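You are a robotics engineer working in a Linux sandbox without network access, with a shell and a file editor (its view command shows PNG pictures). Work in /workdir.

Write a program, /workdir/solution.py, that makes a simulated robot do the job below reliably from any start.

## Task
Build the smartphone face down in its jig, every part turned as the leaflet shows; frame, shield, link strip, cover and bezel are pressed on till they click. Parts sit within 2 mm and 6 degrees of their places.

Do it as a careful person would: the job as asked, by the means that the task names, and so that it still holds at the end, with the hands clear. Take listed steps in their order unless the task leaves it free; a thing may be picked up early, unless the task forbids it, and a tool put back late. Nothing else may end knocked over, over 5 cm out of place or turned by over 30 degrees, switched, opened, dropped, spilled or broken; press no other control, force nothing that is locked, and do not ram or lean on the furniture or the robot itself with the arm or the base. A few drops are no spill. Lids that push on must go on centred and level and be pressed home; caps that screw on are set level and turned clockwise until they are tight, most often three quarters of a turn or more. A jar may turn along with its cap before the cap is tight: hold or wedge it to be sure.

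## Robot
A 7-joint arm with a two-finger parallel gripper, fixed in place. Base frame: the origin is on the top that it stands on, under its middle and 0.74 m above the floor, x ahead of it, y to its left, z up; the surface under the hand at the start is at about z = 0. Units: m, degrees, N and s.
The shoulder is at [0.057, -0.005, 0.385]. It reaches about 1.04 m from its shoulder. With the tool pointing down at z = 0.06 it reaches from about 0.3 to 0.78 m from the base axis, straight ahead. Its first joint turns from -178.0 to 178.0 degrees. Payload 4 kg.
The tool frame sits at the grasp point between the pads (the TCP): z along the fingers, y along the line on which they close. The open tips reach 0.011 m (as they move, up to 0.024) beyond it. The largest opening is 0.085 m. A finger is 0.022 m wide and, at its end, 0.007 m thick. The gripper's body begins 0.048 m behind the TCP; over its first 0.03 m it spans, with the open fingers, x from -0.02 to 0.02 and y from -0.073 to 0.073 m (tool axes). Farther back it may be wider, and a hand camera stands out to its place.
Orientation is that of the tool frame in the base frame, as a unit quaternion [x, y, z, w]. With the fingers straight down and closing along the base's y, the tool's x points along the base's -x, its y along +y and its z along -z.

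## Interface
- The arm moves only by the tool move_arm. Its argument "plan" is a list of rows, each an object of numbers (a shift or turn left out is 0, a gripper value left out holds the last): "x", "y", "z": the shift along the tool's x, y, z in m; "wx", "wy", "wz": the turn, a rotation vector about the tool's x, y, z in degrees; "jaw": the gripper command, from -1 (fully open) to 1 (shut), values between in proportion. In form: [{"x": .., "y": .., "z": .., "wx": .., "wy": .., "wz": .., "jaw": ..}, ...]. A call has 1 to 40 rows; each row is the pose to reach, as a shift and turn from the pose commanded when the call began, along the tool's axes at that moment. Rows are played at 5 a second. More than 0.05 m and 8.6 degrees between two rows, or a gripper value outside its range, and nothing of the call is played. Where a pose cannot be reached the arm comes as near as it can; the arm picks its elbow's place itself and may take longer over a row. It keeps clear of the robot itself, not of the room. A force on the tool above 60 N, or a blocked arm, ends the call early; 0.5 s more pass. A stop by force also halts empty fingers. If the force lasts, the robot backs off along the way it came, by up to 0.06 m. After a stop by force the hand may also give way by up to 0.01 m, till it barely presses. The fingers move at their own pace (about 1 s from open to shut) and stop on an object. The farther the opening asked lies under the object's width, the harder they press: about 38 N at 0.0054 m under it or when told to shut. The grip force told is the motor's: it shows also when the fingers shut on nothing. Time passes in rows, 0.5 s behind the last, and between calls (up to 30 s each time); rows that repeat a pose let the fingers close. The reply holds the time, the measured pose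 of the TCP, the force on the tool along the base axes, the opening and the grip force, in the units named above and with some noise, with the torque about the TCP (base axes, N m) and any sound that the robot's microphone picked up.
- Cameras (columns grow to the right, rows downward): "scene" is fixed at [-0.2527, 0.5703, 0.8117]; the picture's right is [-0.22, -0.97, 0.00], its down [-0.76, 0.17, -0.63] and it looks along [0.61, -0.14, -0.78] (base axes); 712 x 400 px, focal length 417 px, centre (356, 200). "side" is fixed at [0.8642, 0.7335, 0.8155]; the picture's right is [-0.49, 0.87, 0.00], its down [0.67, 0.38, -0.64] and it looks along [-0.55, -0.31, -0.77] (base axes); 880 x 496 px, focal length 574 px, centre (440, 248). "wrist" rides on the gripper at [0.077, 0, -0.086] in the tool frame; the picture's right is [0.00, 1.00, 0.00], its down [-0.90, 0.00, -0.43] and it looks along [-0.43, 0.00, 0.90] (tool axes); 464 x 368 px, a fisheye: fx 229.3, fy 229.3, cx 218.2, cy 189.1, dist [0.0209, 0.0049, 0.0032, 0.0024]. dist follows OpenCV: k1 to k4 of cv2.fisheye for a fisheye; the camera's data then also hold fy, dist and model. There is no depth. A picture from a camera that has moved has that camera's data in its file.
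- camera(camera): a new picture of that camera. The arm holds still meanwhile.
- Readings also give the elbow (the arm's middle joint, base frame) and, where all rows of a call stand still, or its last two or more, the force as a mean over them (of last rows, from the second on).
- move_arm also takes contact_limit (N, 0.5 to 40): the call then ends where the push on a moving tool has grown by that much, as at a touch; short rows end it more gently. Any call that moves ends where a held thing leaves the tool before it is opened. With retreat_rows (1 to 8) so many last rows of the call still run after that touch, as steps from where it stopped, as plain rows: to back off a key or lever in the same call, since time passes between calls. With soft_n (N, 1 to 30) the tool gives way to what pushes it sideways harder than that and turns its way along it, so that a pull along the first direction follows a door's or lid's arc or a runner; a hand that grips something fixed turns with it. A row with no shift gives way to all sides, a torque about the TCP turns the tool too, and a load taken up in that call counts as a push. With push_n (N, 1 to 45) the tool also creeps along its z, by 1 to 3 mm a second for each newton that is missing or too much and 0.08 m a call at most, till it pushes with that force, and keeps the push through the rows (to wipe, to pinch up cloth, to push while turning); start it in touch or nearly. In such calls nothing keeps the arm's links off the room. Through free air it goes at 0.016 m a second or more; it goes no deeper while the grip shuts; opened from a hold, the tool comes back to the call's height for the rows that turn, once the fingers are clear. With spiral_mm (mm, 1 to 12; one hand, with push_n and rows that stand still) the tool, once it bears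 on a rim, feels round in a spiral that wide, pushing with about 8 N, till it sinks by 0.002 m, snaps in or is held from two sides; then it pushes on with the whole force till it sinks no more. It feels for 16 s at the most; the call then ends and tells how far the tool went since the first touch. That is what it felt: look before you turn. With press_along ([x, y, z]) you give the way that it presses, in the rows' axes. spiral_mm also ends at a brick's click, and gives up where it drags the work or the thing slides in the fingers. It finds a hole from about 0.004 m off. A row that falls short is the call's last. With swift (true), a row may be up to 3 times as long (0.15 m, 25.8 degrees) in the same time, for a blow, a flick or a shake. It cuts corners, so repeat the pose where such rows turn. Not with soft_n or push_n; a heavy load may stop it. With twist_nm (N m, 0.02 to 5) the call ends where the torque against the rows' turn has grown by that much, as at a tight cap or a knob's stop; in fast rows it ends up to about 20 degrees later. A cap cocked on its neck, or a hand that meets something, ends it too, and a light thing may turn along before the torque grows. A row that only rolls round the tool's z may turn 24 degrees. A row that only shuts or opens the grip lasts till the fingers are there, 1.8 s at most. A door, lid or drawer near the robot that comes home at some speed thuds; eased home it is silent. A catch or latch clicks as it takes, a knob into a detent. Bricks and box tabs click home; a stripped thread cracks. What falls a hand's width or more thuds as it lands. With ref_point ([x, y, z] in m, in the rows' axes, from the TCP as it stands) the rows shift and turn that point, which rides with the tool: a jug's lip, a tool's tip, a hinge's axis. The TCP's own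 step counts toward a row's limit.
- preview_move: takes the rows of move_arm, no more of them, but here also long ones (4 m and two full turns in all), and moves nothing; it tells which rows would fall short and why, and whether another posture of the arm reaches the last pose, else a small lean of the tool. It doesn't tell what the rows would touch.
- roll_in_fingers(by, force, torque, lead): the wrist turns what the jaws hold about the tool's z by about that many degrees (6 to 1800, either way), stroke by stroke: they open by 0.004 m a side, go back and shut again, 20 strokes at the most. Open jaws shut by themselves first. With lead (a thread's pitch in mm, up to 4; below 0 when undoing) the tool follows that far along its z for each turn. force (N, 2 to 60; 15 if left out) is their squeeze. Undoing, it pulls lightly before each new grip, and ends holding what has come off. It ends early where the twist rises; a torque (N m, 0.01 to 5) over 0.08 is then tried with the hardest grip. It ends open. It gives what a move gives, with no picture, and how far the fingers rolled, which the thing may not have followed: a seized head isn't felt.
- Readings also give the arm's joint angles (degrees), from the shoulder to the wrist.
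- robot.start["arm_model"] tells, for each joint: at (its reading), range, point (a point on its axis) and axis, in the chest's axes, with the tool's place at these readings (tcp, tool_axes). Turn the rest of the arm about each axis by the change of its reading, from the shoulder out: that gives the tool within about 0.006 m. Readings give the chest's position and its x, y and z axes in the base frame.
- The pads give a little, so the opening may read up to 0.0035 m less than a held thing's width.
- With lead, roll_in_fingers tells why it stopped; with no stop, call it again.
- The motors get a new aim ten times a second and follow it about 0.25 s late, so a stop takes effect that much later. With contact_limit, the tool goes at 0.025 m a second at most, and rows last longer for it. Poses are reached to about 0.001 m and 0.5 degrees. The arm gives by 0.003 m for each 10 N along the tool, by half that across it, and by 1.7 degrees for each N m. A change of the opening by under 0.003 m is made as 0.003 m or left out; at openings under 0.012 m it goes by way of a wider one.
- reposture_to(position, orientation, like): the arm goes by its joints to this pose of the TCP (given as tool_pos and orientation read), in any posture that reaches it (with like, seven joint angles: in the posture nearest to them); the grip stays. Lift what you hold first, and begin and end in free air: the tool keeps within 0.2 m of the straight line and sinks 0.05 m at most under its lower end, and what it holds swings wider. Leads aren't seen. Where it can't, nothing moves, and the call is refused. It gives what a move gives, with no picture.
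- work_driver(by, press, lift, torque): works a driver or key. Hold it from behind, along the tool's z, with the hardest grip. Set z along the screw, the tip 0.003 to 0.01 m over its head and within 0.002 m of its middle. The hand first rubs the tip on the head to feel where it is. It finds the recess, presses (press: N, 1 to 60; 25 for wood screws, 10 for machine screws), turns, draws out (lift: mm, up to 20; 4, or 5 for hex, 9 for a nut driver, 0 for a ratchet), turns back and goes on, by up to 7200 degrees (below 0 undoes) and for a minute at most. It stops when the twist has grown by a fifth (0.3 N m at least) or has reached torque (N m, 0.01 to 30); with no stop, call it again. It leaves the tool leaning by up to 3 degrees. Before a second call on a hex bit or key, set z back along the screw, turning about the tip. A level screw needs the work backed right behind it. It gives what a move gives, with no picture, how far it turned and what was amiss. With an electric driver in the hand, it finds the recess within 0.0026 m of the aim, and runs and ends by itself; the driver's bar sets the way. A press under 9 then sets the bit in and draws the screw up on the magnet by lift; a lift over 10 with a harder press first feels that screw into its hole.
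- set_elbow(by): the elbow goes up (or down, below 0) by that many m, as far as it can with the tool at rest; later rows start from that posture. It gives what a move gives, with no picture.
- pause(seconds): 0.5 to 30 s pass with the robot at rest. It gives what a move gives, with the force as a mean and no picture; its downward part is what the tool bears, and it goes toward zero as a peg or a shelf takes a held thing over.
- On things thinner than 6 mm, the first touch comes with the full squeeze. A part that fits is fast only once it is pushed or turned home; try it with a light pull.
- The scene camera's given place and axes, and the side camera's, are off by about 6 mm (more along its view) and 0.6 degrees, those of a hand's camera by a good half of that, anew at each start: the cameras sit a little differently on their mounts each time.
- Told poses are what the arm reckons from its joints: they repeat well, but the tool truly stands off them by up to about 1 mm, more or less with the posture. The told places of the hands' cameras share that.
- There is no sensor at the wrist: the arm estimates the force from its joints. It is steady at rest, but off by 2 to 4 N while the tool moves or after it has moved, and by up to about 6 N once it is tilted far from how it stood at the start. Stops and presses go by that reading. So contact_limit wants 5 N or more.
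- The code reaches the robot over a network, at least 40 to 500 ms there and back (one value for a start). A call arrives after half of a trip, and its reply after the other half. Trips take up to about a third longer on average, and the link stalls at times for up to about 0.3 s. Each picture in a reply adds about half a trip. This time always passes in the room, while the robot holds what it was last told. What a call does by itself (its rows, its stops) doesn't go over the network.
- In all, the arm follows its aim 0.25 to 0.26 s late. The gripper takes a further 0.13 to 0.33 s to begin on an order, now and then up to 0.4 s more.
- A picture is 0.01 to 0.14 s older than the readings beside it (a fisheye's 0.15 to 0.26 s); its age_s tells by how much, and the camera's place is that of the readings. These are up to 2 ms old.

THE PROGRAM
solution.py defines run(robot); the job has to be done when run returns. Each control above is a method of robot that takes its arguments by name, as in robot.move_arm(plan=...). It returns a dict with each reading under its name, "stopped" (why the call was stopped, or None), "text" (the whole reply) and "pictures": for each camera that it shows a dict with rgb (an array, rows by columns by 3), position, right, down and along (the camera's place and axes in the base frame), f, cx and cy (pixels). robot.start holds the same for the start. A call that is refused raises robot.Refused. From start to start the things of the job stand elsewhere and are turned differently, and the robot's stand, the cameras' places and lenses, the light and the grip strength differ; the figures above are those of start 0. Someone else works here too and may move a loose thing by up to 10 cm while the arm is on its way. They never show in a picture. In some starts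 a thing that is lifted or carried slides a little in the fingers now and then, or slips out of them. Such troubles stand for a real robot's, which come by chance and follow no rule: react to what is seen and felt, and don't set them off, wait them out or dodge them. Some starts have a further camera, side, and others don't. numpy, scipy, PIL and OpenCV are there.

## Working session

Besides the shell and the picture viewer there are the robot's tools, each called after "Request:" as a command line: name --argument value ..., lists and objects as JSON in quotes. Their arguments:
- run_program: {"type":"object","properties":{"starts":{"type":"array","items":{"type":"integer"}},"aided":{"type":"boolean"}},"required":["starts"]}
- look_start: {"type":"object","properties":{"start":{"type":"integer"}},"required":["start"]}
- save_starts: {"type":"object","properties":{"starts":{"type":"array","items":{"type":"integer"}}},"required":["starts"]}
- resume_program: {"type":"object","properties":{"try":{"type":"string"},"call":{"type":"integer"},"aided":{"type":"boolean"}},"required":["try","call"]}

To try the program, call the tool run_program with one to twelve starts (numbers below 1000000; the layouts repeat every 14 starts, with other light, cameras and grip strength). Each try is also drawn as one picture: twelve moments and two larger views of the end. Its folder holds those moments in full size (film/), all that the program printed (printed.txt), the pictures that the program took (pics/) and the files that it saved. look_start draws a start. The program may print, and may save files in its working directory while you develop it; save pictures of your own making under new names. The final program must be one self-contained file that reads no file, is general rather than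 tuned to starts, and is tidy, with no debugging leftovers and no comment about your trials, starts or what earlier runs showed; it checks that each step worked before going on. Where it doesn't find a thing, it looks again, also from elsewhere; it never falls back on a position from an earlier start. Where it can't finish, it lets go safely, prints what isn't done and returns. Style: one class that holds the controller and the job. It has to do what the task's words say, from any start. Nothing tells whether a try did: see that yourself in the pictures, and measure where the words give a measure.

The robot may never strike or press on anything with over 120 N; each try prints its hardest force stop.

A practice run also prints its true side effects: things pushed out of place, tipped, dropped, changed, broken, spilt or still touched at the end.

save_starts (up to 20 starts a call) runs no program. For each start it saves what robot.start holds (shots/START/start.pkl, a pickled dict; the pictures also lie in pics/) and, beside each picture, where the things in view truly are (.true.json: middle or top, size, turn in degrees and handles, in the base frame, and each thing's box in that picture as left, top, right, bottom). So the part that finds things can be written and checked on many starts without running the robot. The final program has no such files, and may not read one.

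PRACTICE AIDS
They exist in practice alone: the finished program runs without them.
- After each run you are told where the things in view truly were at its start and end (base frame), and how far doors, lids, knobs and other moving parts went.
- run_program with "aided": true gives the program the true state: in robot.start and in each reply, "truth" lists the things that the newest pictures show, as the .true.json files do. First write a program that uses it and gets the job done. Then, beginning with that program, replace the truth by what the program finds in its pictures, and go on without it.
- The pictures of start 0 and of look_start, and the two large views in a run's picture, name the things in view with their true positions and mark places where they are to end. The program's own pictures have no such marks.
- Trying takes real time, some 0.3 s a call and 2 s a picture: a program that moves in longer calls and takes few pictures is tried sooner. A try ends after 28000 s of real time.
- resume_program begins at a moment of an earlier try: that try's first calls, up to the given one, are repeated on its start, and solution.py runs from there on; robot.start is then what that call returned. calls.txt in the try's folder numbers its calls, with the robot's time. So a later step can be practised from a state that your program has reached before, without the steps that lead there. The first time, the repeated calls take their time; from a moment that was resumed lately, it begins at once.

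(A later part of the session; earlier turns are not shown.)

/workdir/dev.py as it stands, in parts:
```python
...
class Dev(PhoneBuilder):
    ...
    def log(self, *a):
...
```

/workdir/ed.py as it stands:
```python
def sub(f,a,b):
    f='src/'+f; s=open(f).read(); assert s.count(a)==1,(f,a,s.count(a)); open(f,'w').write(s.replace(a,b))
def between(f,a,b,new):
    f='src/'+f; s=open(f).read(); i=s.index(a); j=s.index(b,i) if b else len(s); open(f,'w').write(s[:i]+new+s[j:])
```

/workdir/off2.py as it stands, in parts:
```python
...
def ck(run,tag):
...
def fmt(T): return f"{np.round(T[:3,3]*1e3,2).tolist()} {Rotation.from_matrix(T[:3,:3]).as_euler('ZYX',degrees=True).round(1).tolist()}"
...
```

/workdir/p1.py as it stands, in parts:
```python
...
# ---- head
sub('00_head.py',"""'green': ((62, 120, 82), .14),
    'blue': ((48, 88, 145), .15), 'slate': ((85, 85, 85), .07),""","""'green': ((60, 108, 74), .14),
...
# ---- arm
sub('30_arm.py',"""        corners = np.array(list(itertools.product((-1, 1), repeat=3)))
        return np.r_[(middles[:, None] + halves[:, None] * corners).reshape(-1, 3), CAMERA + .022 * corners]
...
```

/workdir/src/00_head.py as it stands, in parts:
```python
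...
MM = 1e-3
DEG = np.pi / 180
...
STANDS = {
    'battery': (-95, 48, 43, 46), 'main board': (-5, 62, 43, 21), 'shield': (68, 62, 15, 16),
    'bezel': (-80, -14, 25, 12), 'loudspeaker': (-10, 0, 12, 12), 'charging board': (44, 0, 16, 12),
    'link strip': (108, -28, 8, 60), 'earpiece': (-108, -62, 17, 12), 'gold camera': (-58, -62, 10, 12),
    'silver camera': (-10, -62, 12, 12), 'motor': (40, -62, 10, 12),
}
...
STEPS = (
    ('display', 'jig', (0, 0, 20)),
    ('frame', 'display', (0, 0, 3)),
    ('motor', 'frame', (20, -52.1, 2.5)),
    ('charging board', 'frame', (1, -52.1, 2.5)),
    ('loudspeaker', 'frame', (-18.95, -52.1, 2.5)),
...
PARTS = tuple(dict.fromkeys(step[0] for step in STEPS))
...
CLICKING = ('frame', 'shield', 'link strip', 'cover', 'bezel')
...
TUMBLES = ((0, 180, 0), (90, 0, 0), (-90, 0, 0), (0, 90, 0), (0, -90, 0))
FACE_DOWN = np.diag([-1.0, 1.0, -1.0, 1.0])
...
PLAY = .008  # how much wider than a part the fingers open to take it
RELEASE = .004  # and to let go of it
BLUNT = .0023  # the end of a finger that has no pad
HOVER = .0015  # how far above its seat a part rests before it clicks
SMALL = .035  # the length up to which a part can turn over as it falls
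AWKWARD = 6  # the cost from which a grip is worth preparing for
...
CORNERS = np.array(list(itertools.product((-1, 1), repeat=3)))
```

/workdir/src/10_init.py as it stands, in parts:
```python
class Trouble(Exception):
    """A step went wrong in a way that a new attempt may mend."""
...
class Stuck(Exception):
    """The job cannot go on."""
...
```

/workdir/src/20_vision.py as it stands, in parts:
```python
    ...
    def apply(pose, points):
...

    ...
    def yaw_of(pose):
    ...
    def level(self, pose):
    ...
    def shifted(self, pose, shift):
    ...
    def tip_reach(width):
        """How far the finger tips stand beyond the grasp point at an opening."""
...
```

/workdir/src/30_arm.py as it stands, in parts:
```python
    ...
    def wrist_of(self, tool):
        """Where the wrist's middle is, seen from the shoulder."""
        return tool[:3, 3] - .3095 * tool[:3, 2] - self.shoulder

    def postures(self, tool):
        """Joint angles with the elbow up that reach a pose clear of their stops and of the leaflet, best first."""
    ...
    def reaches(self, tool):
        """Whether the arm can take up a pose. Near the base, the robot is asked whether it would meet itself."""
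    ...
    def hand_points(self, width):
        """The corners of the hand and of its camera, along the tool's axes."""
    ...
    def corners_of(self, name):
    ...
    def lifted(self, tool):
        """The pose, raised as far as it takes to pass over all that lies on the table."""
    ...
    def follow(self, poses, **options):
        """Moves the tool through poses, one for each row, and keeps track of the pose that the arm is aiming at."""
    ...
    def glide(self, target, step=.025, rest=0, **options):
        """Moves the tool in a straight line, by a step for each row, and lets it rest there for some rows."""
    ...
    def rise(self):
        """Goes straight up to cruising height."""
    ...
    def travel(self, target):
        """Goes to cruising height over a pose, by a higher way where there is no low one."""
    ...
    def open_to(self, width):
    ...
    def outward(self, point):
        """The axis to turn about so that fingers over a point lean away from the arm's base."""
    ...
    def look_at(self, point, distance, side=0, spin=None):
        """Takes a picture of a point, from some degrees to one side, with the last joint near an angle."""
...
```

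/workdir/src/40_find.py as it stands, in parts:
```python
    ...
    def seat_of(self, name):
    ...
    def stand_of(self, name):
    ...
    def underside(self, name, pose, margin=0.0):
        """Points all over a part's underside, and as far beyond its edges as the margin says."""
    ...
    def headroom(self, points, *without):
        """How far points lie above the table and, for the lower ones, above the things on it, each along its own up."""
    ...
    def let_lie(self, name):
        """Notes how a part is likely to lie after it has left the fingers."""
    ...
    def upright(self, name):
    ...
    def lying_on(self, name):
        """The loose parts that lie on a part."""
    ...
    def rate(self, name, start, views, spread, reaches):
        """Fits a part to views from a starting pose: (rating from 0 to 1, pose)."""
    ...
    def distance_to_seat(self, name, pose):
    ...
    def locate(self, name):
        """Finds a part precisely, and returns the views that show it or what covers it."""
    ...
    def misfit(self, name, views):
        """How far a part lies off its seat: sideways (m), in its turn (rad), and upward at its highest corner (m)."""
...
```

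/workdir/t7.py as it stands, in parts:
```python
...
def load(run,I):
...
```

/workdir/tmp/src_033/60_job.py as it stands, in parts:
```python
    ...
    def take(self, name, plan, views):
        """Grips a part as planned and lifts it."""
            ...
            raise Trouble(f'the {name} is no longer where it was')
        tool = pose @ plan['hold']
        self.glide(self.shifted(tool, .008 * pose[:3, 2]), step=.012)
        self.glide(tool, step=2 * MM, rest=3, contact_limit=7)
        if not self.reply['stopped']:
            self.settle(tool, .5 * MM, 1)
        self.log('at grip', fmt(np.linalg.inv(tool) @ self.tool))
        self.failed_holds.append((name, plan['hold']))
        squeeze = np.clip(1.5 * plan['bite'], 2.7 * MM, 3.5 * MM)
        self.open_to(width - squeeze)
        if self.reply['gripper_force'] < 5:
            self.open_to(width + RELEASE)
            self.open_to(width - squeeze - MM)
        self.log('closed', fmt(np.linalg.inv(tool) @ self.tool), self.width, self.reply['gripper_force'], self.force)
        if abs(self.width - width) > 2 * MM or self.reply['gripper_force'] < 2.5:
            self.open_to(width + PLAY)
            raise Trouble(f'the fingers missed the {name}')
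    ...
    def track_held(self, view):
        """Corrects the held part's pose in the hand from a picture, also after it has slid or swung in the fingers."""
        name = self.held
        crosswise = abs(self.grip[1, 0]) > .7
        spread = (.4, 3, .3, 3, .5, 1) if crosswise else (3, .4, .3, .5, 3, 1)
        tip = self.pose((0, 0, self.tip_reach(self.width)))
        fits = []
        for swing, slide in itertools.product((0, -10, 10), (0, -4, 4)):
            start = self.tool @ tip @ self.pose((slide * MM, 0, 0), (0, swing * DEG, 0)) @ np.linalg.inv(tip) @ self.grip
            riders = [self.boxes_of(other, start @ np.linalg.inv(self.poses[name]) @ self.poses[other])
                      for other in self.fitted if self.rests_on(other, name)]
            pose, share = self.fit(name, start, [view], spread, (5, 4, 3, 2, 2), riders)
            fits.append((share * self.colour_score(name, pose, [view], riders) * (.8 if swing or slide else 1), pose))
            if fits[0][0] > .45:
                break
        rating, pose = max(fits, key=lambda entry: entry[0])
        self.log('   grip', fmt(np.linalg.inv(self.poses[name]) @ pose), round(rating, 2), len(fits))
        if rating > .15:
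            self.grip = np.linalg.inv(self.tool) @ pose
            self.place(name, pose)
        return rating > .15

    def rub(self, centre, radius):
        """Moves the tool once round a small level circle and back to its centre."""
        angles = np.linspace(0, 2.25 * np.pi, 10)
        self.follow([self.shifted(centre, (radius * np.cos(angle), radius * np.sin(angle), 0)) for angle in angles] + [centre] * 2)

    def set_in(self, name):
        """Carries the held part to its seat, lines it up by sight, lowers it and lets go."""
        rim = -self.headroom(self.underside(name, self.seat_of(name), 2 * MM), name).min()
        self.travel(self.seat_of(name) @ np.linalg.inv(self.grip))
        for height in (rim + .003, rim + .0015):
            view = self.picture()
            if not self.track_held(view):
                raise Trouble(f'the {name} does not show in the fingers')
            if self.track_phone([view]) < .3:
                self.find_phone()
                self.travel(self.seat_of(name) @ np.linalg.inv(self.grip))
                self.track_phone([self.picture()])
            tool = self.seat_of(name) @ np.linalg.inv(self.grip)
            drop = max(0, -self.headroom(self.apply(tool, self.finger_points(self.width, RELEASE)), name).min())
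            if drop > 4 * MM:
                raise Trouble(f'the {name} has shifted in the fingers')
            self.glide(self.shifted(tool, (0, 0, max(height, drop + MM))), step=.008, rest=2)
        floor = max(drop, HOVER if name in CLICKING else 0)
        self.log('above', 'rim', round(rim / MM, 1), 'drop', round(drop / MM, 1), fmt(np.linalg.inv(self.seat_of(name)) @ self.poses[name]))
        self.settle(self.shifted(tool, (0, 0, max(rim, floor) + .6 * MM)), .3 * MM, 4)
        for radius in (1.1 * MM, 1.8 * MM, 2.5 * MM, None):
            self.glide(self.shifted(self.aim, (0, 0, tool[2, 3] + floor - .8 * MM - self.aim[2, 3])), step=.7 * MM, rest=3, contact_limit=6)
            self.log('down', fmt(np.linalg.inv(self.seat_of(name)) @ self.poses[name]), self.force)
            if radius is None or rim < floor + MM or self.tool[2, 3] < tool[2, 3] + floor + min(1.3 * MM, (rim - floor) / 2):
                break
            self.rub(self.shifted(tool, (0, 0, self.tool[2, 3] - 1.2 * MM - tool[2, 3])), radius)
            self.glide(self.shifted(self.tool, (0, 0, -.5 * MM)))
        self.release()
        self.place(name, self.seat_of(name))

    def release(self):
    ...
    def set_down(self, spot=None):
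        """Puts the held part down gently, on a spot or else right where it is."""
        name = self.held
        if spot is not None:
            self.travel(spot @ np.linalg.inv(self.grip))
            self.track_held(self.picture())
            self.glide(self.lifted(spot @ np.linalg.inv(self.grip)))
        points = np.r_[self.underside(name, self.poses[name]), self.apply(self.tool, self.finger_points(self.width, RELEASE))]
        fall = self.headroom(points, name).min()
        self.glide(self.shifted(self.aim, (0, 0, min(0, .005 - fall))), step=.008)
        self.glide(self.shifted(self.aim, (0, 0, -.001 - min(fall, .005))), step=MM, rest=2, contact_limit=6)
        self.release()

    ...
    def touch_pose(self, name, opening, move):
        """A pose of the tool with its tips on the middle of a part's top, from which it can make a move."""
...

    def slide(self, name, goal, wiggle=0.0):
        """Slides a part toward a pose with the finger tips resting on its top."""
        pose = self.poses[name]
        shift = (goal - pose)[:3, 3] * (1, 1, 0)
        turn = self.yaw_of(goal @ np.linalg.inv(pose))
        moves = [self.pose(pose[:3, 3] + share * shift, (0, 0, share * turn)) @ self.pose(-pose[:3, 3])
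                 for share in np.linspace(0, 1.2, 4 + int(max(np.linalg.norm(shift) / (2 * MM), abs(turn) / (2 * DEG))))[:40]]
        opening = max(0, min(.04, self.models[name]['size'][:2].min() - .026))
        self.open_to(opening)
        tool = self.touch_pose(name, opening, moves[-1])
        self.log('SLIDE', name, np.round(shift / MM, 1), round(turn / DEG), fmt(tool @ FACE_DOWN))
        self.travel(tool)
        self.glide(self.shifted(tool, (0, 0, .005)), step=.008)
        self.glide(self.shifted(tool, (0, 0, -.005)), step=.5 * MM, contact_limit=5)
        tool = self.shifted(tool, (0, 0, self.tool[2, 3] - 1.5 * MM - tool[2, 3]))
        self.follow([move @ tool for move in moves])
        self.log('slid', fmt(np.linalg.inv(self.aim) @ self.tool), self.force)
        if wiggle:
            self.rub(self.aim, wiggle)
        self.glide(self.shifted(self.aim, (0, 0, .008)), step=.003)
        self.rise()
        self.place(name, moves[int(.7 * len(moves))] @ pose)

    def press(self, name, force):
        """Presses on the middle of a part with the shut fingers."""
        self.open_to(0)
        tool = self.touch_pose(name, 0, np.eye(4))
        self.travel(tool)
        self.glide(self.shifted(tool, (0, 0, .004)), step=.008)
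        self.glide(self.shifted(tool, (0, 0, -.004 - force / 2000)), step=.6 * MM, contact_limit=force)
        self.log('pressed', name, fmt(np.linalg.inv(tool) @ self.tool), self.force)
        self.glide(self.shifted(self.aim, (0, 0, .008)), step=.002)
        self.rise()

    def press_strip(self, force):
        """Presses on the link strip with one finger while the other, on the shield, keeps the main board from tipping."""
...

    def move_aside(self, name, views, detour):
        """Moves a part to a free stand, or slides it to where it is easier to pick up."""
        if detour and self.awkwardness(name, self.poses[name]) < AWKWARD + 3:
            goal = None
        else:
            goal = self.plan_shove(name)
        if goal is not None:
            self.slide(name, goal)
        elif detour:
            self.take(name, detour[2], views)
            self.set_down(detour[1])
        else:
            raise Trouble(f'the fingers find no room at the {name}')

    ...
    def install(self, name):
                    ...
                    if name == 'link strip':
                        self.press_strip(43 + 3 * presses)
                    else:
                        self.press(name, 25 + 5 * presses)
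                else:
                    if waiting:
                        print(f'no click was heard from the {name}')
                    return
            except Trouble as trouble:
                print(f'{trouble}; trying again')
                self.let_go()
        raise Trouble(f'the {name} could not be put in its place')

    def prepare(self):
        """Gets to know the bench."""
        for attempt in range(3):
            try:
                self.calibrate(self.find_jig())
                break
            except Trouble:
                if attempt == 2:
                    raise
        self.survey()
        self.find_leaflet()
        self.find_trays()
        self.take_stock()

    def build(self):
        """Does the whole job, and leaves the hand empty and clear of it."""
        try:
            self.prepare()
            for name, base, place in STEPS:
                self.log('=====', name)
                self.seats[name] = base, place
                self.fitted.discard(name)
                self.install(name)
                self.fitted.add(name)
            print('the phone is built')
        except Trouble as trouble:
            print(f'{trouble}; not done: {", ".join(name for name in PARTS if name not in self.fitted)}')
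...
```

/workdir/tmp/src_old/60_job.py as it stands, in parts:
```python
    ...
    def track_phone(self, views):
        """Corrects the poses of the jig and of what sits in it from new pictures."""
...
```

View /workdir/tmp/a.png

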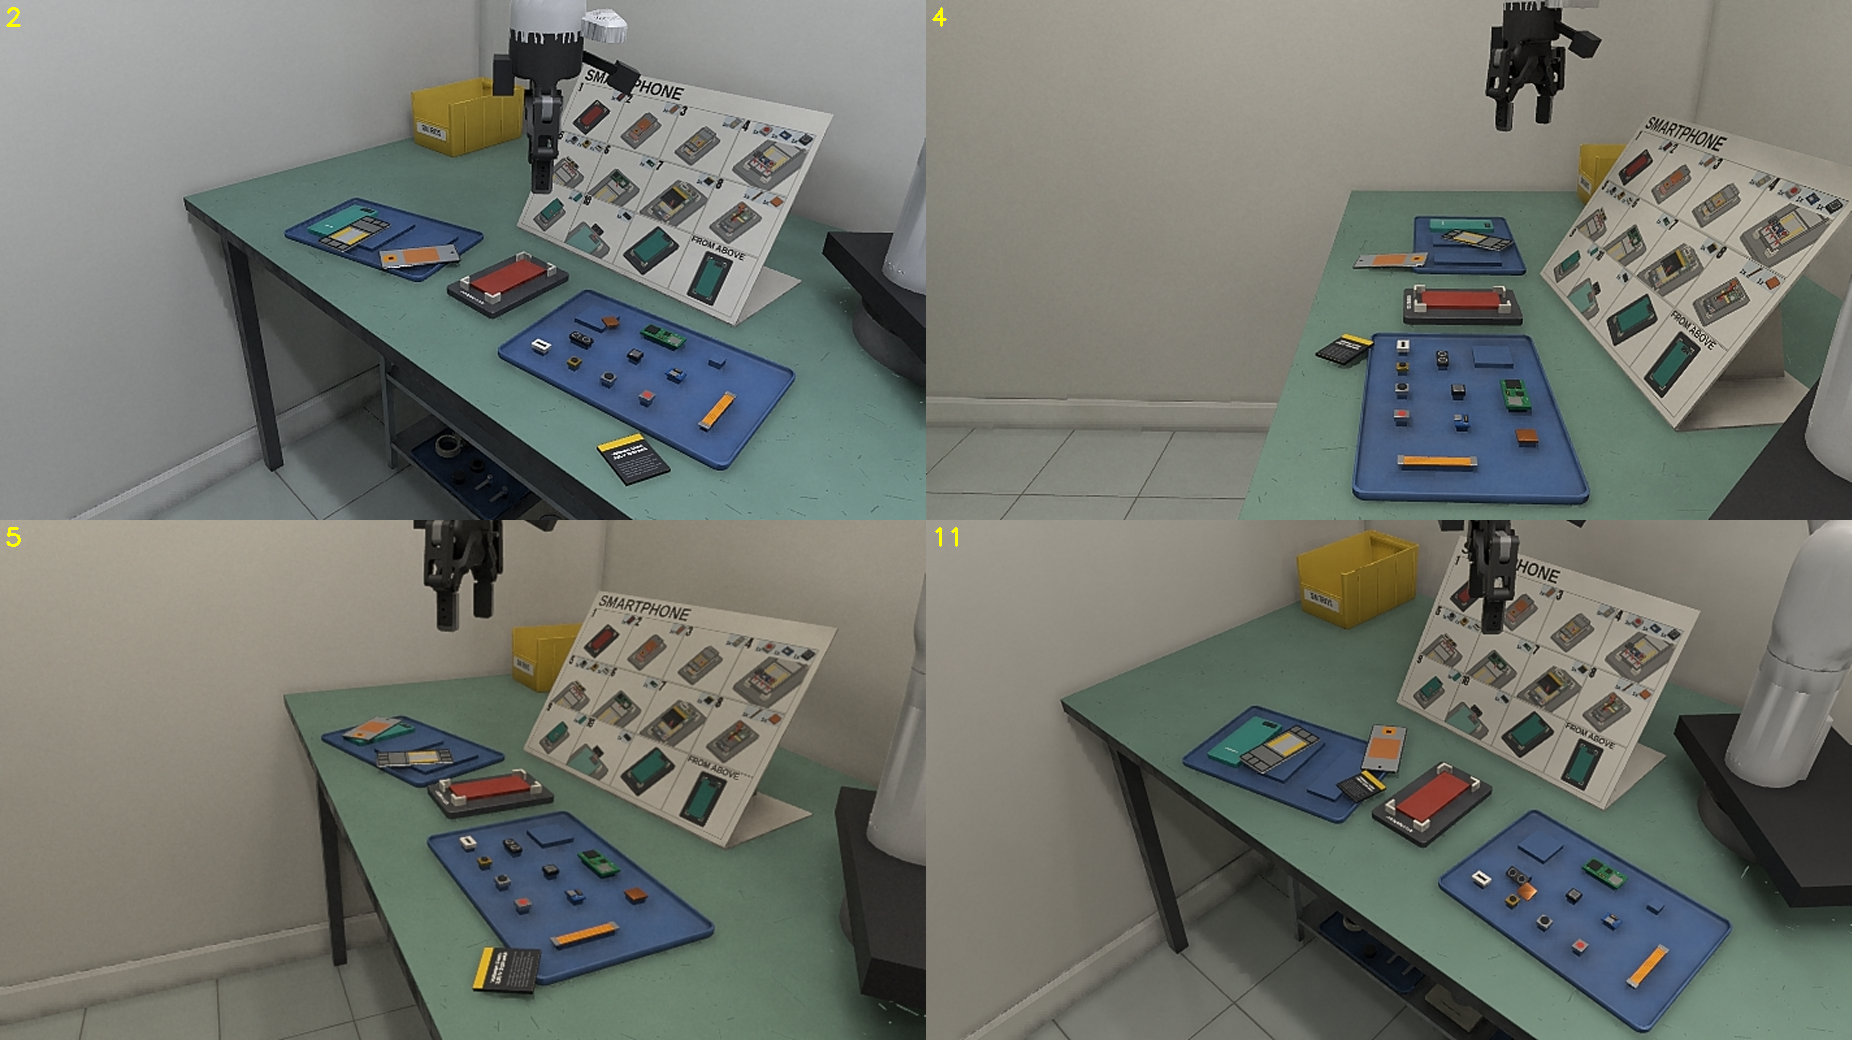

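```bash
cd /workdir && cat > src/50_plan.py <<'E'

    # ------------------------------------------------------------------ choosing a grip

    @functools.lru_cache(maxsize=64)
    def finger_points(self, width, play, inset=-.3 * MM):
        """Points on the finger tips all the way from holding a width to being play wider, and on the rest of the hand."""
        across = np.arange(-inset, 8 * MM + play / 2, 1.2 * MM)
        reach = self.tip_reach(width + 2 * np.clip(across - 7 * MM, 0, play / 2))
        tips = [(x, side * (width / 2 + y), z) for x in np.linspace(-.0117, .0117, 17) for side in (-1, 1)
                for y, z in zip(across, reach)]
        flanks = [(x, y, z - rise) for x, y, z in tips if abs(x) > .011 for rise in (.003, .007, .012)]
        return np.r_[tips, flanks, self.hand_points(width + play)[8:]]

    def hold_pose(self, width, turn, offset=0.0, pitch=0.0, roll=0.0):
        """The tool's pose on a part, with the lowest corner of its finger tips level with the part's underside."""
        pose = self.pose(turn=(0, 0, turn)) @ self.pose((offset, 0, 0)) @ FACE_DOWN @ self.pose(turn=(roll, 0, 0))
        pose = pose @ self.pose(turn=(0, pitch, 0)) @ self.pose((.011 * np.clip(pitch / .35, -1, 1), 0, BLUNT - self.tip_reach(width)))
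        corners = np.array([(x, y, self.tip_reach(width)) for x in (-.011, .011) for y in (-width / 2, width / 2)])
        return self.shifted(pose, (0, 0, -self.apply(pose, corners)[:, 2].min()))

    @functools.lru_cache(maxsize=None)
    def ways_to_hold(self, width, length):
        """The ways to put the fingers round a plate, plainest first, as arrays:
        the cost, the width held, the pitch, the roll, the pose for taking and the pose once the pads have squared it.
        """
        ways = []
        for quarter, share, pitch, roll in itertools.product(
                range(4), np.linspace(-1, 1, 9), range(-50, 61, 10), (0, -3, 3, -6, 6, -10, 10, -15, 15)):
            across, along = (width, length) if quarter % 2 else (length, width)
            if across < .061:
                span = max(min(.4 * along, along / 2 - 2.5 * MM), 6 * MM * (abs(pitch) < 20))
                holds = [self.hold_pose(across, quarter * np.pi / 2, share * span, pitch * DEG, lean * DEG) for lean in (roll, 0)]
                ways.append((share ** 2 * (1 + 10 * span) + abs(pitch) / 15 + abs(roll) / 3, across, pitch * DEG, roll * DEG, *holds))
        return [np.array(column) for column in zip(*sorted(ways, key=lambda way: way[0]))]

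    def plan_grip(self, name, pose, seat=None, ask=True):
        """The best way to take a part that lies at a pose and to set it on a seat, if one is given; or None."""
        flank = self.models[name]['flank']
        ways = self.ways_to_hold(*self.models[name]['shape'][0, 2:4])
        ends = np.array([pose @ ways[4]] + ([] if seat is None else [seat @ ways[5]]))
        stretches = np.linalg.norm(self.wrist_of(ends), axis=-1)
        usable = ((stretches > .247) & (stretches < .729) & (ends[..., 2, 2] < -.45) & (abs(ends[..., 2, 1]) < .6)).all(0)
        costs = ways[0] + 60 * np.maximum(0, stretches - .7).sum(0)
        best = dict(cost=np.inf)
        for index in sorted(np.flatnonzero(usable), key=lambda index: costs[index]):
            cost, (width, pitch, roll, taking, setting) = costs[index], (column[index] for column in ways[1:])
            if cost >= best['cost']:
                break
            top = flank - BLUNT * np.cos(pitch) - width * abs(np.sin(roll))
            lift = -self.headroom(self.apply(pose @ taking, self.finger_points(width, PLAY)), name).min() / pose[2, 2]
            lift, drop = max(lift, top - min(3 * MM + 2 * MM * abs(pitch), flank + .4 * MM)), 0
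            if seat is not None and lift < top + .5 * MM:
                needed = -self.headroom(self.apply(seat @ setting, self.finger_points(width, RELEASE, .5 * MM)), name).min()
                if seat[2, 2] > .9:
                    lift = max(lift, min(needed + .3 * MM, max(top - 2 * MM, needed - MM), top - 1.2 * MM))
                drop = max(0, needed - lift * seat[2, 2])
            bite = top - lift
            hold = self.shifted(taking, (0, 0, lift))
            cost += 3 * max(0, 1.2 - bite / MM) + max(0, 2 - bite / MM) + drop / MM
            cost += sum(1.5 for other, failed in self.failed_holds if other == name and abs(failed - hold)[:3, :3].max() < .1)
            if bite < -.5 * MM or drop > 2.6 * MM or cost >= best['cost']:
                continue
            tools = [pose @ hold] + ([] if seat is None else [seat @ self.shifted(setting, (0, 0, lift))])
            tools += [self.lifted(tool) for tool in tools]
            joints = list(itertools.takewhile(lambda found: found is not None, (next(self.postures(tool), None) for tool in tools)))
            if len(joints) == len(tools):
                cost += sum(abs(posture[2]) + max(0, abs(posture[6]) - 2.8) for posture in joints) / 2
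                cost += .1 * (abs(joints[0][6] - self.joints[6]) + abs(joints[1][6] - joints[0][6]))
                if cost < best['cost'] and (not ask or all(self.reaches(tool) for tool in tools)):
                    best = dict(cost=cost, hold=hold, width=width, bite=bite)
        return best if 'hold' in best else None

    def free_spots(self, name, room=0.0):
        """Poses on the trays' stands where a part would lie firmly with some room round it, nearest first."""
        stands = [self.poses['large tray'] @ self.pose((x, 0, .011)) for x in (0, .046, .092)]
        stands += [self.stand_of(other) for other in STANDS]
        feet = CORNERS * np.append(self.models[name]['size'][:2] * ((.3, .48) if name == 'cover' else .3) + room, 0)
        spots = [stand @ self.pose(turn=(0, 0, turn)) for stand in stands for turn in np.arange(4) * np.pi / 2]
        return sorted((spot for spot in spots if abs(self.headroom(self.apply(spot, feet), name)).max() < .5 * MM
                       and self.headroom(self.underside(name, spot, 3 * MM + room), name).min() > -.5 * MM),
                      key=lambda spot: np.linalg.norm((spot - self.poses[name])[:2, 3]))

    def plan_detour(self, name):
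        """The best grip for moving a part to a free spot, from which it can go on to its seat; or None."""
        options = []
        for spot in self.free_spots(name)[:12]:
            plan = self.plan_grip(name, self.poses[name], spot)
            onward = plan and self.plan_grip(name, spot, self.seat_of(name) if self.upright(name) else None, ask=False)
            if onward:
                options.append(dict(plan, spot=spot, cost=plan['cost'] + onward['cost']))
        return min(options, key=lambda option: option['cost'], default=None)

    def plan_righting(self, name):
        """The best grip for turning a part from its face onto an edge, or from an edge upright, on a free spot; or None."""
        up = self.models[name]['frame'][:3, 2]
        turns = np.radians(TUMBLES[1:]) if up[2] < -.5 else [np.cross(up, (0, 0, 60 * DEG))]
        options = []
        for spot, turn in itertools.product(self.free_spots(name, .011)[:8], turns):
            corners = self.apply(self.pose(turn=turn), self.corners_of(name))
            spot = spot @ self.pose(-np.append(corners.mean(0)[:2], corners[:, 2].min()), turn)
            plan = self.plan_grip(name, self.poses[name], spot)
            if plan:
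                options.append(dict(plan, spot=spot, cost=plan['cost'] + 2 * np.linalg.norm((spot - self.poses[name])[:2, 3])))
        return min(options, key=lambda option: option['cost'], default=None)

    # ------------------------------------------------------------------ choosing a push

    def awkwardness(self, name, pose):
        """How hard a part would be to pick up at a pose. Where it can't be, the less the arm falls short the better."""
        plan = self.plan_grip(name, pose, ask=False)
        holds = self.ways_to_hold(*self.models[name]['shape'][0, 2:4])[5]
        stretch = np.linalg.norm(self.wrist_of(pose @ holds), axis=1).min()
        cramped = 40 * max(0, .3 - np.linalg.norm((pose[:3, 3] - self.shoulder)[:2]))
        return cramped + (plan['cost'] if plan else 30 + 300 * max(0, stretch - .68))

    def push_poses(self, name, contact, way):
        """The tool's poses before and after it pushes a point on a part's side along a way, with the lower of its
        two fingers as it leans outward; or None.
        """
        direction, top = way / np.linalg.norm(way), contact[2] + self.models[name]['flank']
        fingers = self.finger_points(PUSH_OPENING, 0)
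        for lean, turn in itertools.product((24, 32, 40), (-np.pi / 2, np.pi / 2)):
            tool = self.pose(turn=self.outward(contact) * lean * DEG) @ self.pose(turn=(0, 0, self.yaw_of(self.poses[name]) + turn)) @ FACE_DOWN
            points = self.apply(tool, fingers)
            tool = self.shifted(tool, np.append(contact[:2], top - .007) - points[points[:, 2].argmin()])
            points = self.apply(tool, fingers)
            ahead = ((points[points[:, 2] < top] - contact) @ direction).max()
            path = [self.shifted(tool, share * way - (ahead + 3 * MM * (1 - share)) * direction) for share in (0, .5, 1)]
            lift = max(0, 1.5 * MM - min(self.headroom(self.apply(stop, fingers), name).min() for stop in path))
            path = [self.shifted(stop, (0, 0, lift)) for stop in path[::2]]
            if lift < 4 * MM and all(self.reaches(stop) for stop in path + [self.lifted(path[0])]):
                return path
        return None

    def shoves(self, name):
        """The ways to move a part without lifting it: (effort, the pose that it is likely to end in, the action)."""
        pose, (width, length, _) = self.poses[name], self.models[name]['size']
        inward = np.cross((0, 0, -1), self.outward(pose[:3, 3]))
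        for share, bearing, turn in itertools.product((.1, .25, .5), range(0, 360, 60), (0, -25, 25) if length < SMALL else (0,)):
            shift = share * max(.025, (width + length) / 2) * self.pose(turn=(0, 0, bearing * DEG))[:3, :3] @ inward
            goal = self.pose(pose[:3, 3] + shift, (0, 0, turn * DEG)) @ self.pose(-pose[:3, 3]) @ pose
            yield share + abs(turn) / 60, goal, functools.partial(self.slide, name, goal)
        for side, end, distance in itertools.product((-1, 1), (-1, 1), (.01, .017, .024, .031)) if length > .1 else ():
            path = self.push_poses(name, self.apply(pose, np.array([side * width / 2, .4 * end * length, 0])),
                                   -side * distance * self.level(pose)[:3, 0])
            pivot = np.array([0, -.55 * end * length, 0])
            goal = pose @ self.pose(pivot, (0, 0, side * end * distance / (.95 * length))) @ self.pose(-pivot)
            if path:
                yield .5, goal, functools.partial(self.push, name, goal, *path)

    def plan_shove(self, name):
        """The shove after which a part is easiest to pick up: (its awkwardness then, the action); or None."""
        pose = self.poses[name]
        sunk = min(0, self.headroom(self.underside(name, pose, -MM), name).min())
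        options = []
        for effort, goal, action in self.shoves(name):
            if all(self.headroom(self.underside(name, stop, -MM), name).min() > sunk - MM for stop in ((pose + goal) / 2, goal)):
                tried = sum(other == name and abs(self.apply(earlier - goal, self.corners_of(name))).max() < .006
                            for other, earlier in self.shoved)
                options.append((self.awkwardness(name, goal) + effort + 4 * tried, action))
        return min(options, key=lambda option: option[0], default=None)
E
python3 - <<'E'
from ed import *
sub('00_head.py',"BLUNT = ","PUSH_OPENING = .03  # the opening at which one finger of a leaning hand stands out enough to push\nBLUNT = ")
sub('30_arm.py',"return tool[:3, 3] - .3095 * tool[:3, 2] - self.shoulder","return tool[..., :3, 3] - .3095 * tool[..., :3, 2] - self.shoulder")
f='60_job.py'
sub(f,"np.clip(1.5 * plan['bite'], 2.7 * MM, 3.5 * MM)","np.clip(1.2 * MM + 1.3 * plan['bite'], 2 * MM, 3.5 * MM)")
between(f,"            fits.append((share * self.colour_score","    def rub(",'''            fits.append((share / (1.3 if swing or slide else 1), pose))
            if fits[0][0] > .5:
                break
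        share, pose = max(fits, key=lambda entry: entry[0])
        self.log('   grip', fmt(np.linalg.inv(self.poses[name]) @ pose), round(share, 2), len(fits))
        if share > .2:
            self.grip = np.linalg.inv(self.tool) @ pose
            self.place(name, pose)

''')
sub(f,'''            if not self.track_held(view):
                raise Trouble(f'the {name} does not show in the fingers')
''','''            self.track_held(view)
''')
sub(f,'''        points = np.r_[self.underside(name, self.poses[name]), self.apply(self.tool, self.finger_points(self.width, RELEASE))]
        fall = self.headroom(points, name).min()
''','''        points = np.r_[self.underside(name, self.poses[name]), self.apply(self.poses[name], self.corners_of(name)),
                       self.apply(self.tool, self.finger_points(self.width, RELEASE))]
        fall = self.headroom(points, name).min()
''')
sub(f,'''contact_limit=6)
        self.release()

    def let_go''','''contact_limit=6)
        self.log('set down', name, fmt(self.poses[name]), round(fall / MM, 1))
        self.release()
        self.let_lie(name)

    def let_go''')
between(f,"    def slide(self","    def press(self",'''    def slide(self, name, goal, beyond=0.0, wiggle=0.0):
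        """Slides a part toward a pose with the finger tips resting on its top. They go some way beyond, as they slip."""
        pose = self.poses[name]
        self.shoved.append((name, goal))
        shift = (goal - pose)[:3, 3] * (1, 1, 0)
        shift *= 1.2 + beyond / max(np.linalg.norm(shift), .5 * MM)
        turn = 1.2 * self.yaw_of(goal @ np.linalg.inv(pose))
        count = 4 + int(max(np.linalg.norm(shift) / (2.5 * MM), abs(turn) / (2.5 * DEG)))
        moves = [self.pose(pose[:3, 3] + share * shift, (0, 0, share * turn)) @ self.pose(-pose[:3, 3])
                 for share in np.linspace(0, 1, min(count, 40))]
        opening = max(0, min(.04, self.models[name]['size'][:2].min() - .026))
        self.open_to(opening)
        tool = self.touch_pose(name, opening, moves[-1])
        self.log('SLIDE', name, np.round(shift / MM, 1), round(turn / DEG), fmt(tool @ FACE_DOWN))
        self.travel(tool)
        self.glide(self.shifted(tool, (0, 0, .005)), step=.008)
        self.glide(self.shifted(tool, (0, 0, -.005)), step=.5 * MM, contact_limit=5)
        tool = self.shifted(tool, (0, 0, self.tool[2, 3] - 1.5 * MM - tool[2, 3]))
        self.follow([move @ tool for move in moves])
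        self.log('slid', fmt(np.linalg.inv(self.aim) @ self.tool), self.force)
        if wiggle:
            self.rub(self.aim, wiggle)
        self.glide(self.shifted(self.aim, (0, 0, .008)), step=.003)
        self.rise()
        self.place(name, goal)

    def push(self, name, goal, start, finish):
        """Pushes one end of a long part sideways, so that it turns toward a pose."""
        self.log('PUSH', name, fmt(self.poses[name]), '->', fmt(goal), fmt(start @ FACE_DOWN))
        self.shoved.append((name, goal))
        self.open_to(PUSH_OPENING)
        self.travel(start)
        self.glide(self.shifted(start, (0, 0, .012)), step=.008)
        self.glide(start, step=1.5 * MM, rest=2, contact_limit=7)
        if not self.reply['stopped']:
            self.glide(finish, step=2 * MM, rest=2, contact_limit=12)
            self.place(name, goal)
            self.glide(self.shifted(self.aim, .15 * (start - finish)[:3, 3]))
        self.glide(self.shifted(self.aim, -.012 * start[:3, 2]), step=.004)
        self.rise()

''')
between(f,"    def move_aside(self","    def prepare(self",'''    def carry(self, name, views, plan):
        """Moves a part to its seat or to the spot that the plan names; or slides or pushes it, where it is hard to take."""
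        pose, shove = self.poses[name], None
        hardness = self.awkwardness(name, pose) if not plan or plan['cost'] > AWKWARD else 0
        if not plan or hardness > AWKWARD + 3 and sum(other == name for other, _ in self.shoved) < 6:
            shove = self.plan_shove(name)
        self.log('carry', name, plan and round(plan['cost'], 1), 'hardness', round(hardness, 1), 'shove', shove and round(shove[0], 1))
        if shove and (not plan or shove[0] < hardness - 1):
            shove[1]()
        elif plan:
            self.take(name, plan, views)
            if 'spot' in plan:
                self.set_down(plan['spot'])
            else:
                self.set_in(name)
        else:
            raise Trouble(f'the fingers find no room at the {name}')

    def in_the_way(self, name):
        """The loose parts that lie on a part or on the phone."""
        return [other for other in self.lying_on(name) + self.lying_on('jig') if other != name]

    def bring(self, name, views):
        """Sets a part on its seat, or else does one thing that makes way for that."""
        for other in self.in_the_way(name)[:1]:
            views = self.locate(other)
            if other in self.in_the_way(name):
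                self.carry(other, views, self.plan_detour(other))
            return
        plan = self.plan_grip(name, self.poses[name], self.seat_of(name)) if self.upright(name) else self.plan_righting(name)
        self.carry(name, views, plan or self.plan_detour(name))

    def sits_well(self, name, views, hovering, slack=1.0):
        """Whether a part lies on its seat, or just over it before it clicks, and not on a wall beside it."""
        aside, turned, raised = self.misfit(name, views)
        return (aside < (1.2 if hovering else 1.5) * MM * slack and turned < (3 if hovering else 4) * DEG * slack
                and aside + raised < 3.3 * MM * slack + HOVER * hovering)

    def mend(self, name, views, attempt):
        """Sets a part in anew, or nudges it toward its seat, more firmly with each attempt."""
        turned = abs(self.yaw_of(np.linalg.inv(self.seat_of(name)) @ self.poses[name]))
        if turned > 15 * DEG or attempt % 3 == 2 or self.seats[name][0] in ('main board', 'battery'):
            plan = self.plan_grip(name, self.poses[name], self.seat_of(name))
            if plan:
                self.take(name, plan, views)
                self.set_in(name)
                return
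        walled = self.seats[name][0] not in ('main board', 'battery')
        self.slide(name, self.seat_of(name), min(1 + 2 * attempt, 6) * MM * walled, 1.2 * MM * walled)

    def install(self, name):
        """Works on a part till it is seen on its seat and, if it is one that clicks, has been heard to."""
        self.fitted.discard(name)
        snaps, presses, mends = self.snaps, 0, 0
        for _ in range(26):
            try:
                self.open_to(.085)
                for other in sorted(self.astray - {name}):
                    self.locate(other)
                views = self.locate(name)
                waiting = name in CLICKING and self.snaps == snaps
                slack = 1.7 if self.snaps > snaps or self.seats[name][0] == 'battery' else 1 + max(0, mends - 3) / 5
                if not self.upright(name) or self.distance_to_seat(name, self.poses[name]) > .006:
                    self.bring(name, views)
                elif not self.sits_well(name, views, waiting, slack):
                    self.log('MEND', name, mends)
                    mends += 1
                    self.mend(name, views, mends - 1)
                elif waiting and presses < 4:
                    presses += 1
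                    if name == 'link strip':
                        self.press_strip(43 + 3 * presses)
                    else:
                        self.press(name, min(40, 25 + 5 * presses))
                else:
                    if waiting:
                        print(f'no click was heard from the {name}')
                    self.fitted.add(name)
                    return
            except Trouble as trouble:
                print(f'{trouble}; trying again')
                self.let_go()
        raise Stuck(f'the {name} could not be put in its place')

    def check_inside(self):
        """Looks over the parts in the frame before they are covered, and sees to any that has come off its seat."""
        doubtful = []
        with contextlib.suppress(Trouble):
            views = [self.look_at(self.poses['frame'][:3, 3], .15, side) for side in (-17, 17)]
            self.track_phone(views)
            for name in [name for name in PARTS if self.seats[name][0] == 'frame' and name in self.fitted]:
                rating, pose = self.rate(name, self.poses[name], views, (2, 2, 1, 3, 3, 5), (4, 3, 2, 2))
                self.log('CHECK', name, round(rating, 2), fmt(np.linalg.inv(self.seat_of(name)) @ pose))
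                if rating < .25 or self.distance_to_seat(name, pose) > 1.7 * MM:
                    doubtful.append(name)
        for name in doubtful:
            self.install(name)

''')
sub(f,'''                self.seats[name] = base, place
                self.fitted.discard(name)
                self.install(name)
                self.fitted.add(name)
''','''                if name == 'cover':
                    self.check_inside()
                self.seats[name] = base, place
                self.install(name)
''')
sub(f,"        except Trouble as trouble:\n            print(f'{trouble}; not done","        except (Trouble, Stuck) as trouble:\n            print(f'{trouble}; not done")
E
cat > t6.py <<'E'
from off2 import *
run=tuple(map(int,sys.argv[1].split(':')))
b=ck(run,'display')
def show(p): return p and f"hold {fmt(p['hold']@FACE_DOWN)} "+' '.join(f'{k} {p[k]:.4f}' for k in ('cost','width','bite'))
for name,base,place in STEPS:
    b.seats[name]=base,place; b.fitted.discard(name)
    t=time.time(); p=b.plan_grip(name,b.poses[name],b.seat_of(name)); print(name,show(p),b.in_the_way(name),round(time.time()-t,1))
    if name=='cover':
        t=time.time(); d=b.plan_detour(name); print('  detour',d and (fmt(d['spot']),show(d)),round(time.time()-t,1))
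        t=time.time(); g=b.plan_shove(name); print('  shove',fmt(b.poses[name]),b.awkwardness(name,b.poses[name]),g and (g[0],g[1].func.__name__,fmt(g[1].args[1])),round(time.time()-t,1))
    b.place(name,b.seat_of(name)); b.fitted.add(name)
E
python3 t6.py 33:12; cat body.py | head -40
```

```text
display hold [0.0, 0.0, 16.52] [-90.0, 0.0, 0.0] cost 0.1031 width 0.0600 bite 0.0030 [] 0.3
frame hold [-0.0, -29.86, 20.59] [90.0, 20.0, 0.0] cost 3.9124 width 0.0600 bite 0.0012 [] 0.1
motor hold [0.0, 0.0, 25.77] [0.0, 0.0, 0.0] cost 1.0612 width 0.0148 bite 0.0020 [] 0.6
charging board hold [0.0, 0.0, 25.37] [0.0, 0.0, 0.0] cost 2.2533 width 0.0148 bite 0.0012 [] 0.9
loudspeaker hold [-3.0, 0.0, 25.77] [0.0, 0.0, 0.0] cost 1.4138 width 0.0148 bite 0.0019 [] 0.8
silver camera hold [0.0, 0.0, 25.77] [0.0, 0.0, 0.0] cost 1.4606 width 0.0146 bite 0.0016 [] 0.7
gold camera hold [-3.0, 0.0, 25.77] [0.0, 0.0, 0.0] cost 1.9275 width 0.0146 bite 0.0014 [] 0.8
earpiece hold [0.0, 0.0, 25.97] [0.0, 0.0, 0.0] cost 0.8641 width 0.0147 bite 0.0020 [] 0.6
battery hold [0.0, 0.0, 22.0] [-90.0, 0.0, 0.0] cost 2.0763 width 0.0521 bite 0.0012 [] 0.7
main board hold [0.0, 0.0, 23.0] [0.0, 0.0, 0.0] cost 0.8536 width 0.0262 bite 0.0020 [] 0.6
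shield hold [0.0, 1.6, 24.26] [90.0, -10.0, 0.0] cost 1.2453 width 0.0185 bite 0.0020 [] 0.7
link strip hold [0.0, 0.0, 21.6] [90.0, 0.0, 0.0] cost 0.3043 width 0.0100 bite 0.0019 [] 0.3
main board hold [0.0, 0.0, 20.46] [-90.0, 0.0, 0.0] cost 3.4085 width 0.0523 bite 0.0012 [] 1.1
cover hold [2.07, 49.13, 25.5] [93.5, 29.8, 6.9] cost 13.0952 width 0.0600 bite 0.0000 [] 0.1
  detour ('[675.06, 306.49, 11.26] [87.0, 0.0, 0.0]', 'hold [2.07, 49.13, 25.5] [-86.5, -29.8, -6.9] cost 13.0815 width 0.0600 bite 0.0000') 0.1
  shove [813.01, 299.52, 3.98] [177.2, -0.5, 0.3] 12.602372753807606 (np.float64(3.07866730907044), 'push', '[795.4, 302.71, 4.11] [162.3, -0.4, 0.5]') 1.0
bezel hold [0.0, 0.0, 23.4] [-90.0, 0.0, 0.0] cost 0.1757 width 0.0301 bite 0.0020 [] 0.6
def run(robot):
    a=Arm(robot)
    a.go([0.42,0.3,0.36],down(0))
    def view(name,tgt,yaw,h,tilt=0,off=0.045):
        R=down(yaw)@Rot.from_euler('y',-tilt,degrees=True).as_matrix()
        p=np.array(tgt)-down(yaw)[:,0]*off+[0,0,h]
        if a.p[2]<0.09: a.go(np.r_[a.p[:2],0.1],hold=0)
        o=a.post(np.r_[p[:2],max(p[2],0.1)],R)
        if o is None: return
        e0=a.p-np.r_[p[:2],max(p[2],0.1)]
        o=a.go(p,R,hold=2)
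        print(name,o['t'],np.round(e0*1e3,1),np.round((a.p-p)*1e3,1),o['joint angles'],o['force'])
        a.pic(name)
    k=0
    for yaw in (-10,-100,-190,-280):
        for h,off in ((0.1,0.0),(0.025,0.04)):
            view(f'jig{k}',[0.34,0.355,0.02],yaw,h,0,off); k+=1
    things={'battery':[0.395,0.505,0.005],'display':[0.196,0.511,0.015],'ear':[0.185,0.415,0.018],'silver':[0.11,0.42,0.018],'motor':[0.05,0.41,0.018],'board':[0.105,0.32,0.018],'shield':[0.04,0.33,0.018],'strip':[-0.008,0.403,0.015]}
    for n,t in things.items():
        for j,yaw in enumerate((0,-90,180)):
            view(f'{n}{j}',t,yaw,0.018,0,0.06)
    for n,t in {'frame':[0.586,0.417,0.019],'cover':[0.668,0.354,0.019]}.items():
        for j,yaw in enumerate((-30,-120,-200,-290)):
            view(f'{n}{j}',t,yaw,0.025,0,0.04 if n=='frame' else 0.02)
    a.go(np.r_[a.p[:2],0.1],hold=0)
    a.post([0.34,0.355,0.1],down(-90))
    for j in (-0.5,0,0.3,0.6,0.8,1):
        o=a.jaw(j); print(j,o['t'],o['width'],o['gripper_force']); a.pic(f'jaw{j}')
    for d in (0.0002,0.0002,0.0002,0.0005,0.0005,-0.0002,-0.0002,-0.0005,-0.001,0.002):
        p0=a.p.copy(); a.go(a.p+[d,0,0],hold=1); print(d*1e3,np.round((a.p-p0)*1e3,2))
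    print(a.last['text'])
```

```bash
cd /workdir && python3 - <<'E'
from ed import *
sub('50_plan.py',"                ways.append((share ** 2 * (1 + 10 * span) + abs(pitch) / 15 + abs(roll) / 3, across, pitch * DEG, roll * DEG, *holds))\n",
"                cost = share ** 2 * (1 + 10 * span) + max(pitch / 15, -pitch / 12) + abs(roll) / 3\n                ways.append((cost, across, pitch * DEG, roll * DEG, *holds))\n")
E
python3 - <<'E'
import json,glob
for t in json.load(open(glob.glob('/workdir/shots/5/pics/*scene.true.json')[0]))['things'][:6]: print(t)
E
ls /workdir/runs | grep -E '^01[4-9]|^02[0-2]' | tr '\n' ' '
```

```text
{'name': 'display panel', 'centre': [0.869, -0.302, 0.015], 'size': [0.06, 0.126, 0.003], 'yaw': -179.0, 'tilt': 0, 'foot_top_z': [0.013, 0.016], 'box': [263, 151, 310, 170]}
{'name': 'black loudspeaker', 'centre': [0.412, 0.051, 0.014], 'size': [0.015, 0.015, 0.006], 'yaw': 137.0, 'tilt': 0, 'foot_top_z': [0.011, 0.017], 'box': [417, 265, 431, 274]}
{'name': 'blue charging board', 'centre': [0.372, 0.088, 0.013], 'size': [0.02, 0.015, 0.005], 'yaw': 137.0, 'tilt': 0, 'foot_top_z': [0.011, 0.016], 'box': [434, 283, 451, 294]}
{'name': 'vibration motor', 'centre': [0.417, 0.131, 0.014], 'size': [0.013, 0.015, 0.006], 'yaw': 137.0, 'tilt': 0, 'foot_top_z': [0.011, 0.017], 'box': [395, 290, 409, 301]}
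{'name': 'green main board', 'centre': [0.366, 0.009, 0.014], 'size': [0.052, 0.026, 0.006], 'yaw': 137.0, 'tilt': 0, 'foot_top_z': [0.011, 0.017], 'box': [444, 253, 477, 274]}
{'name': 'white earpiece', 'centre': [0.526, 0.03, 0.014], 'size': [0.021, 0.015, 0.006], 'yaw': 137.0, 'tilt': 0, 'foot_top_z': [0.011, 0.017], 'box': [353, 243, 367, 253]}
014_start11 014_start12 014_start6 015_start11 015_start12 015_start6 015_start9 016_start6 017_start6 018_start6 019_start6 020_start6 021_start6 022_start12 022_start20 022_start23 022_start26 022_start6 022_start9 
```

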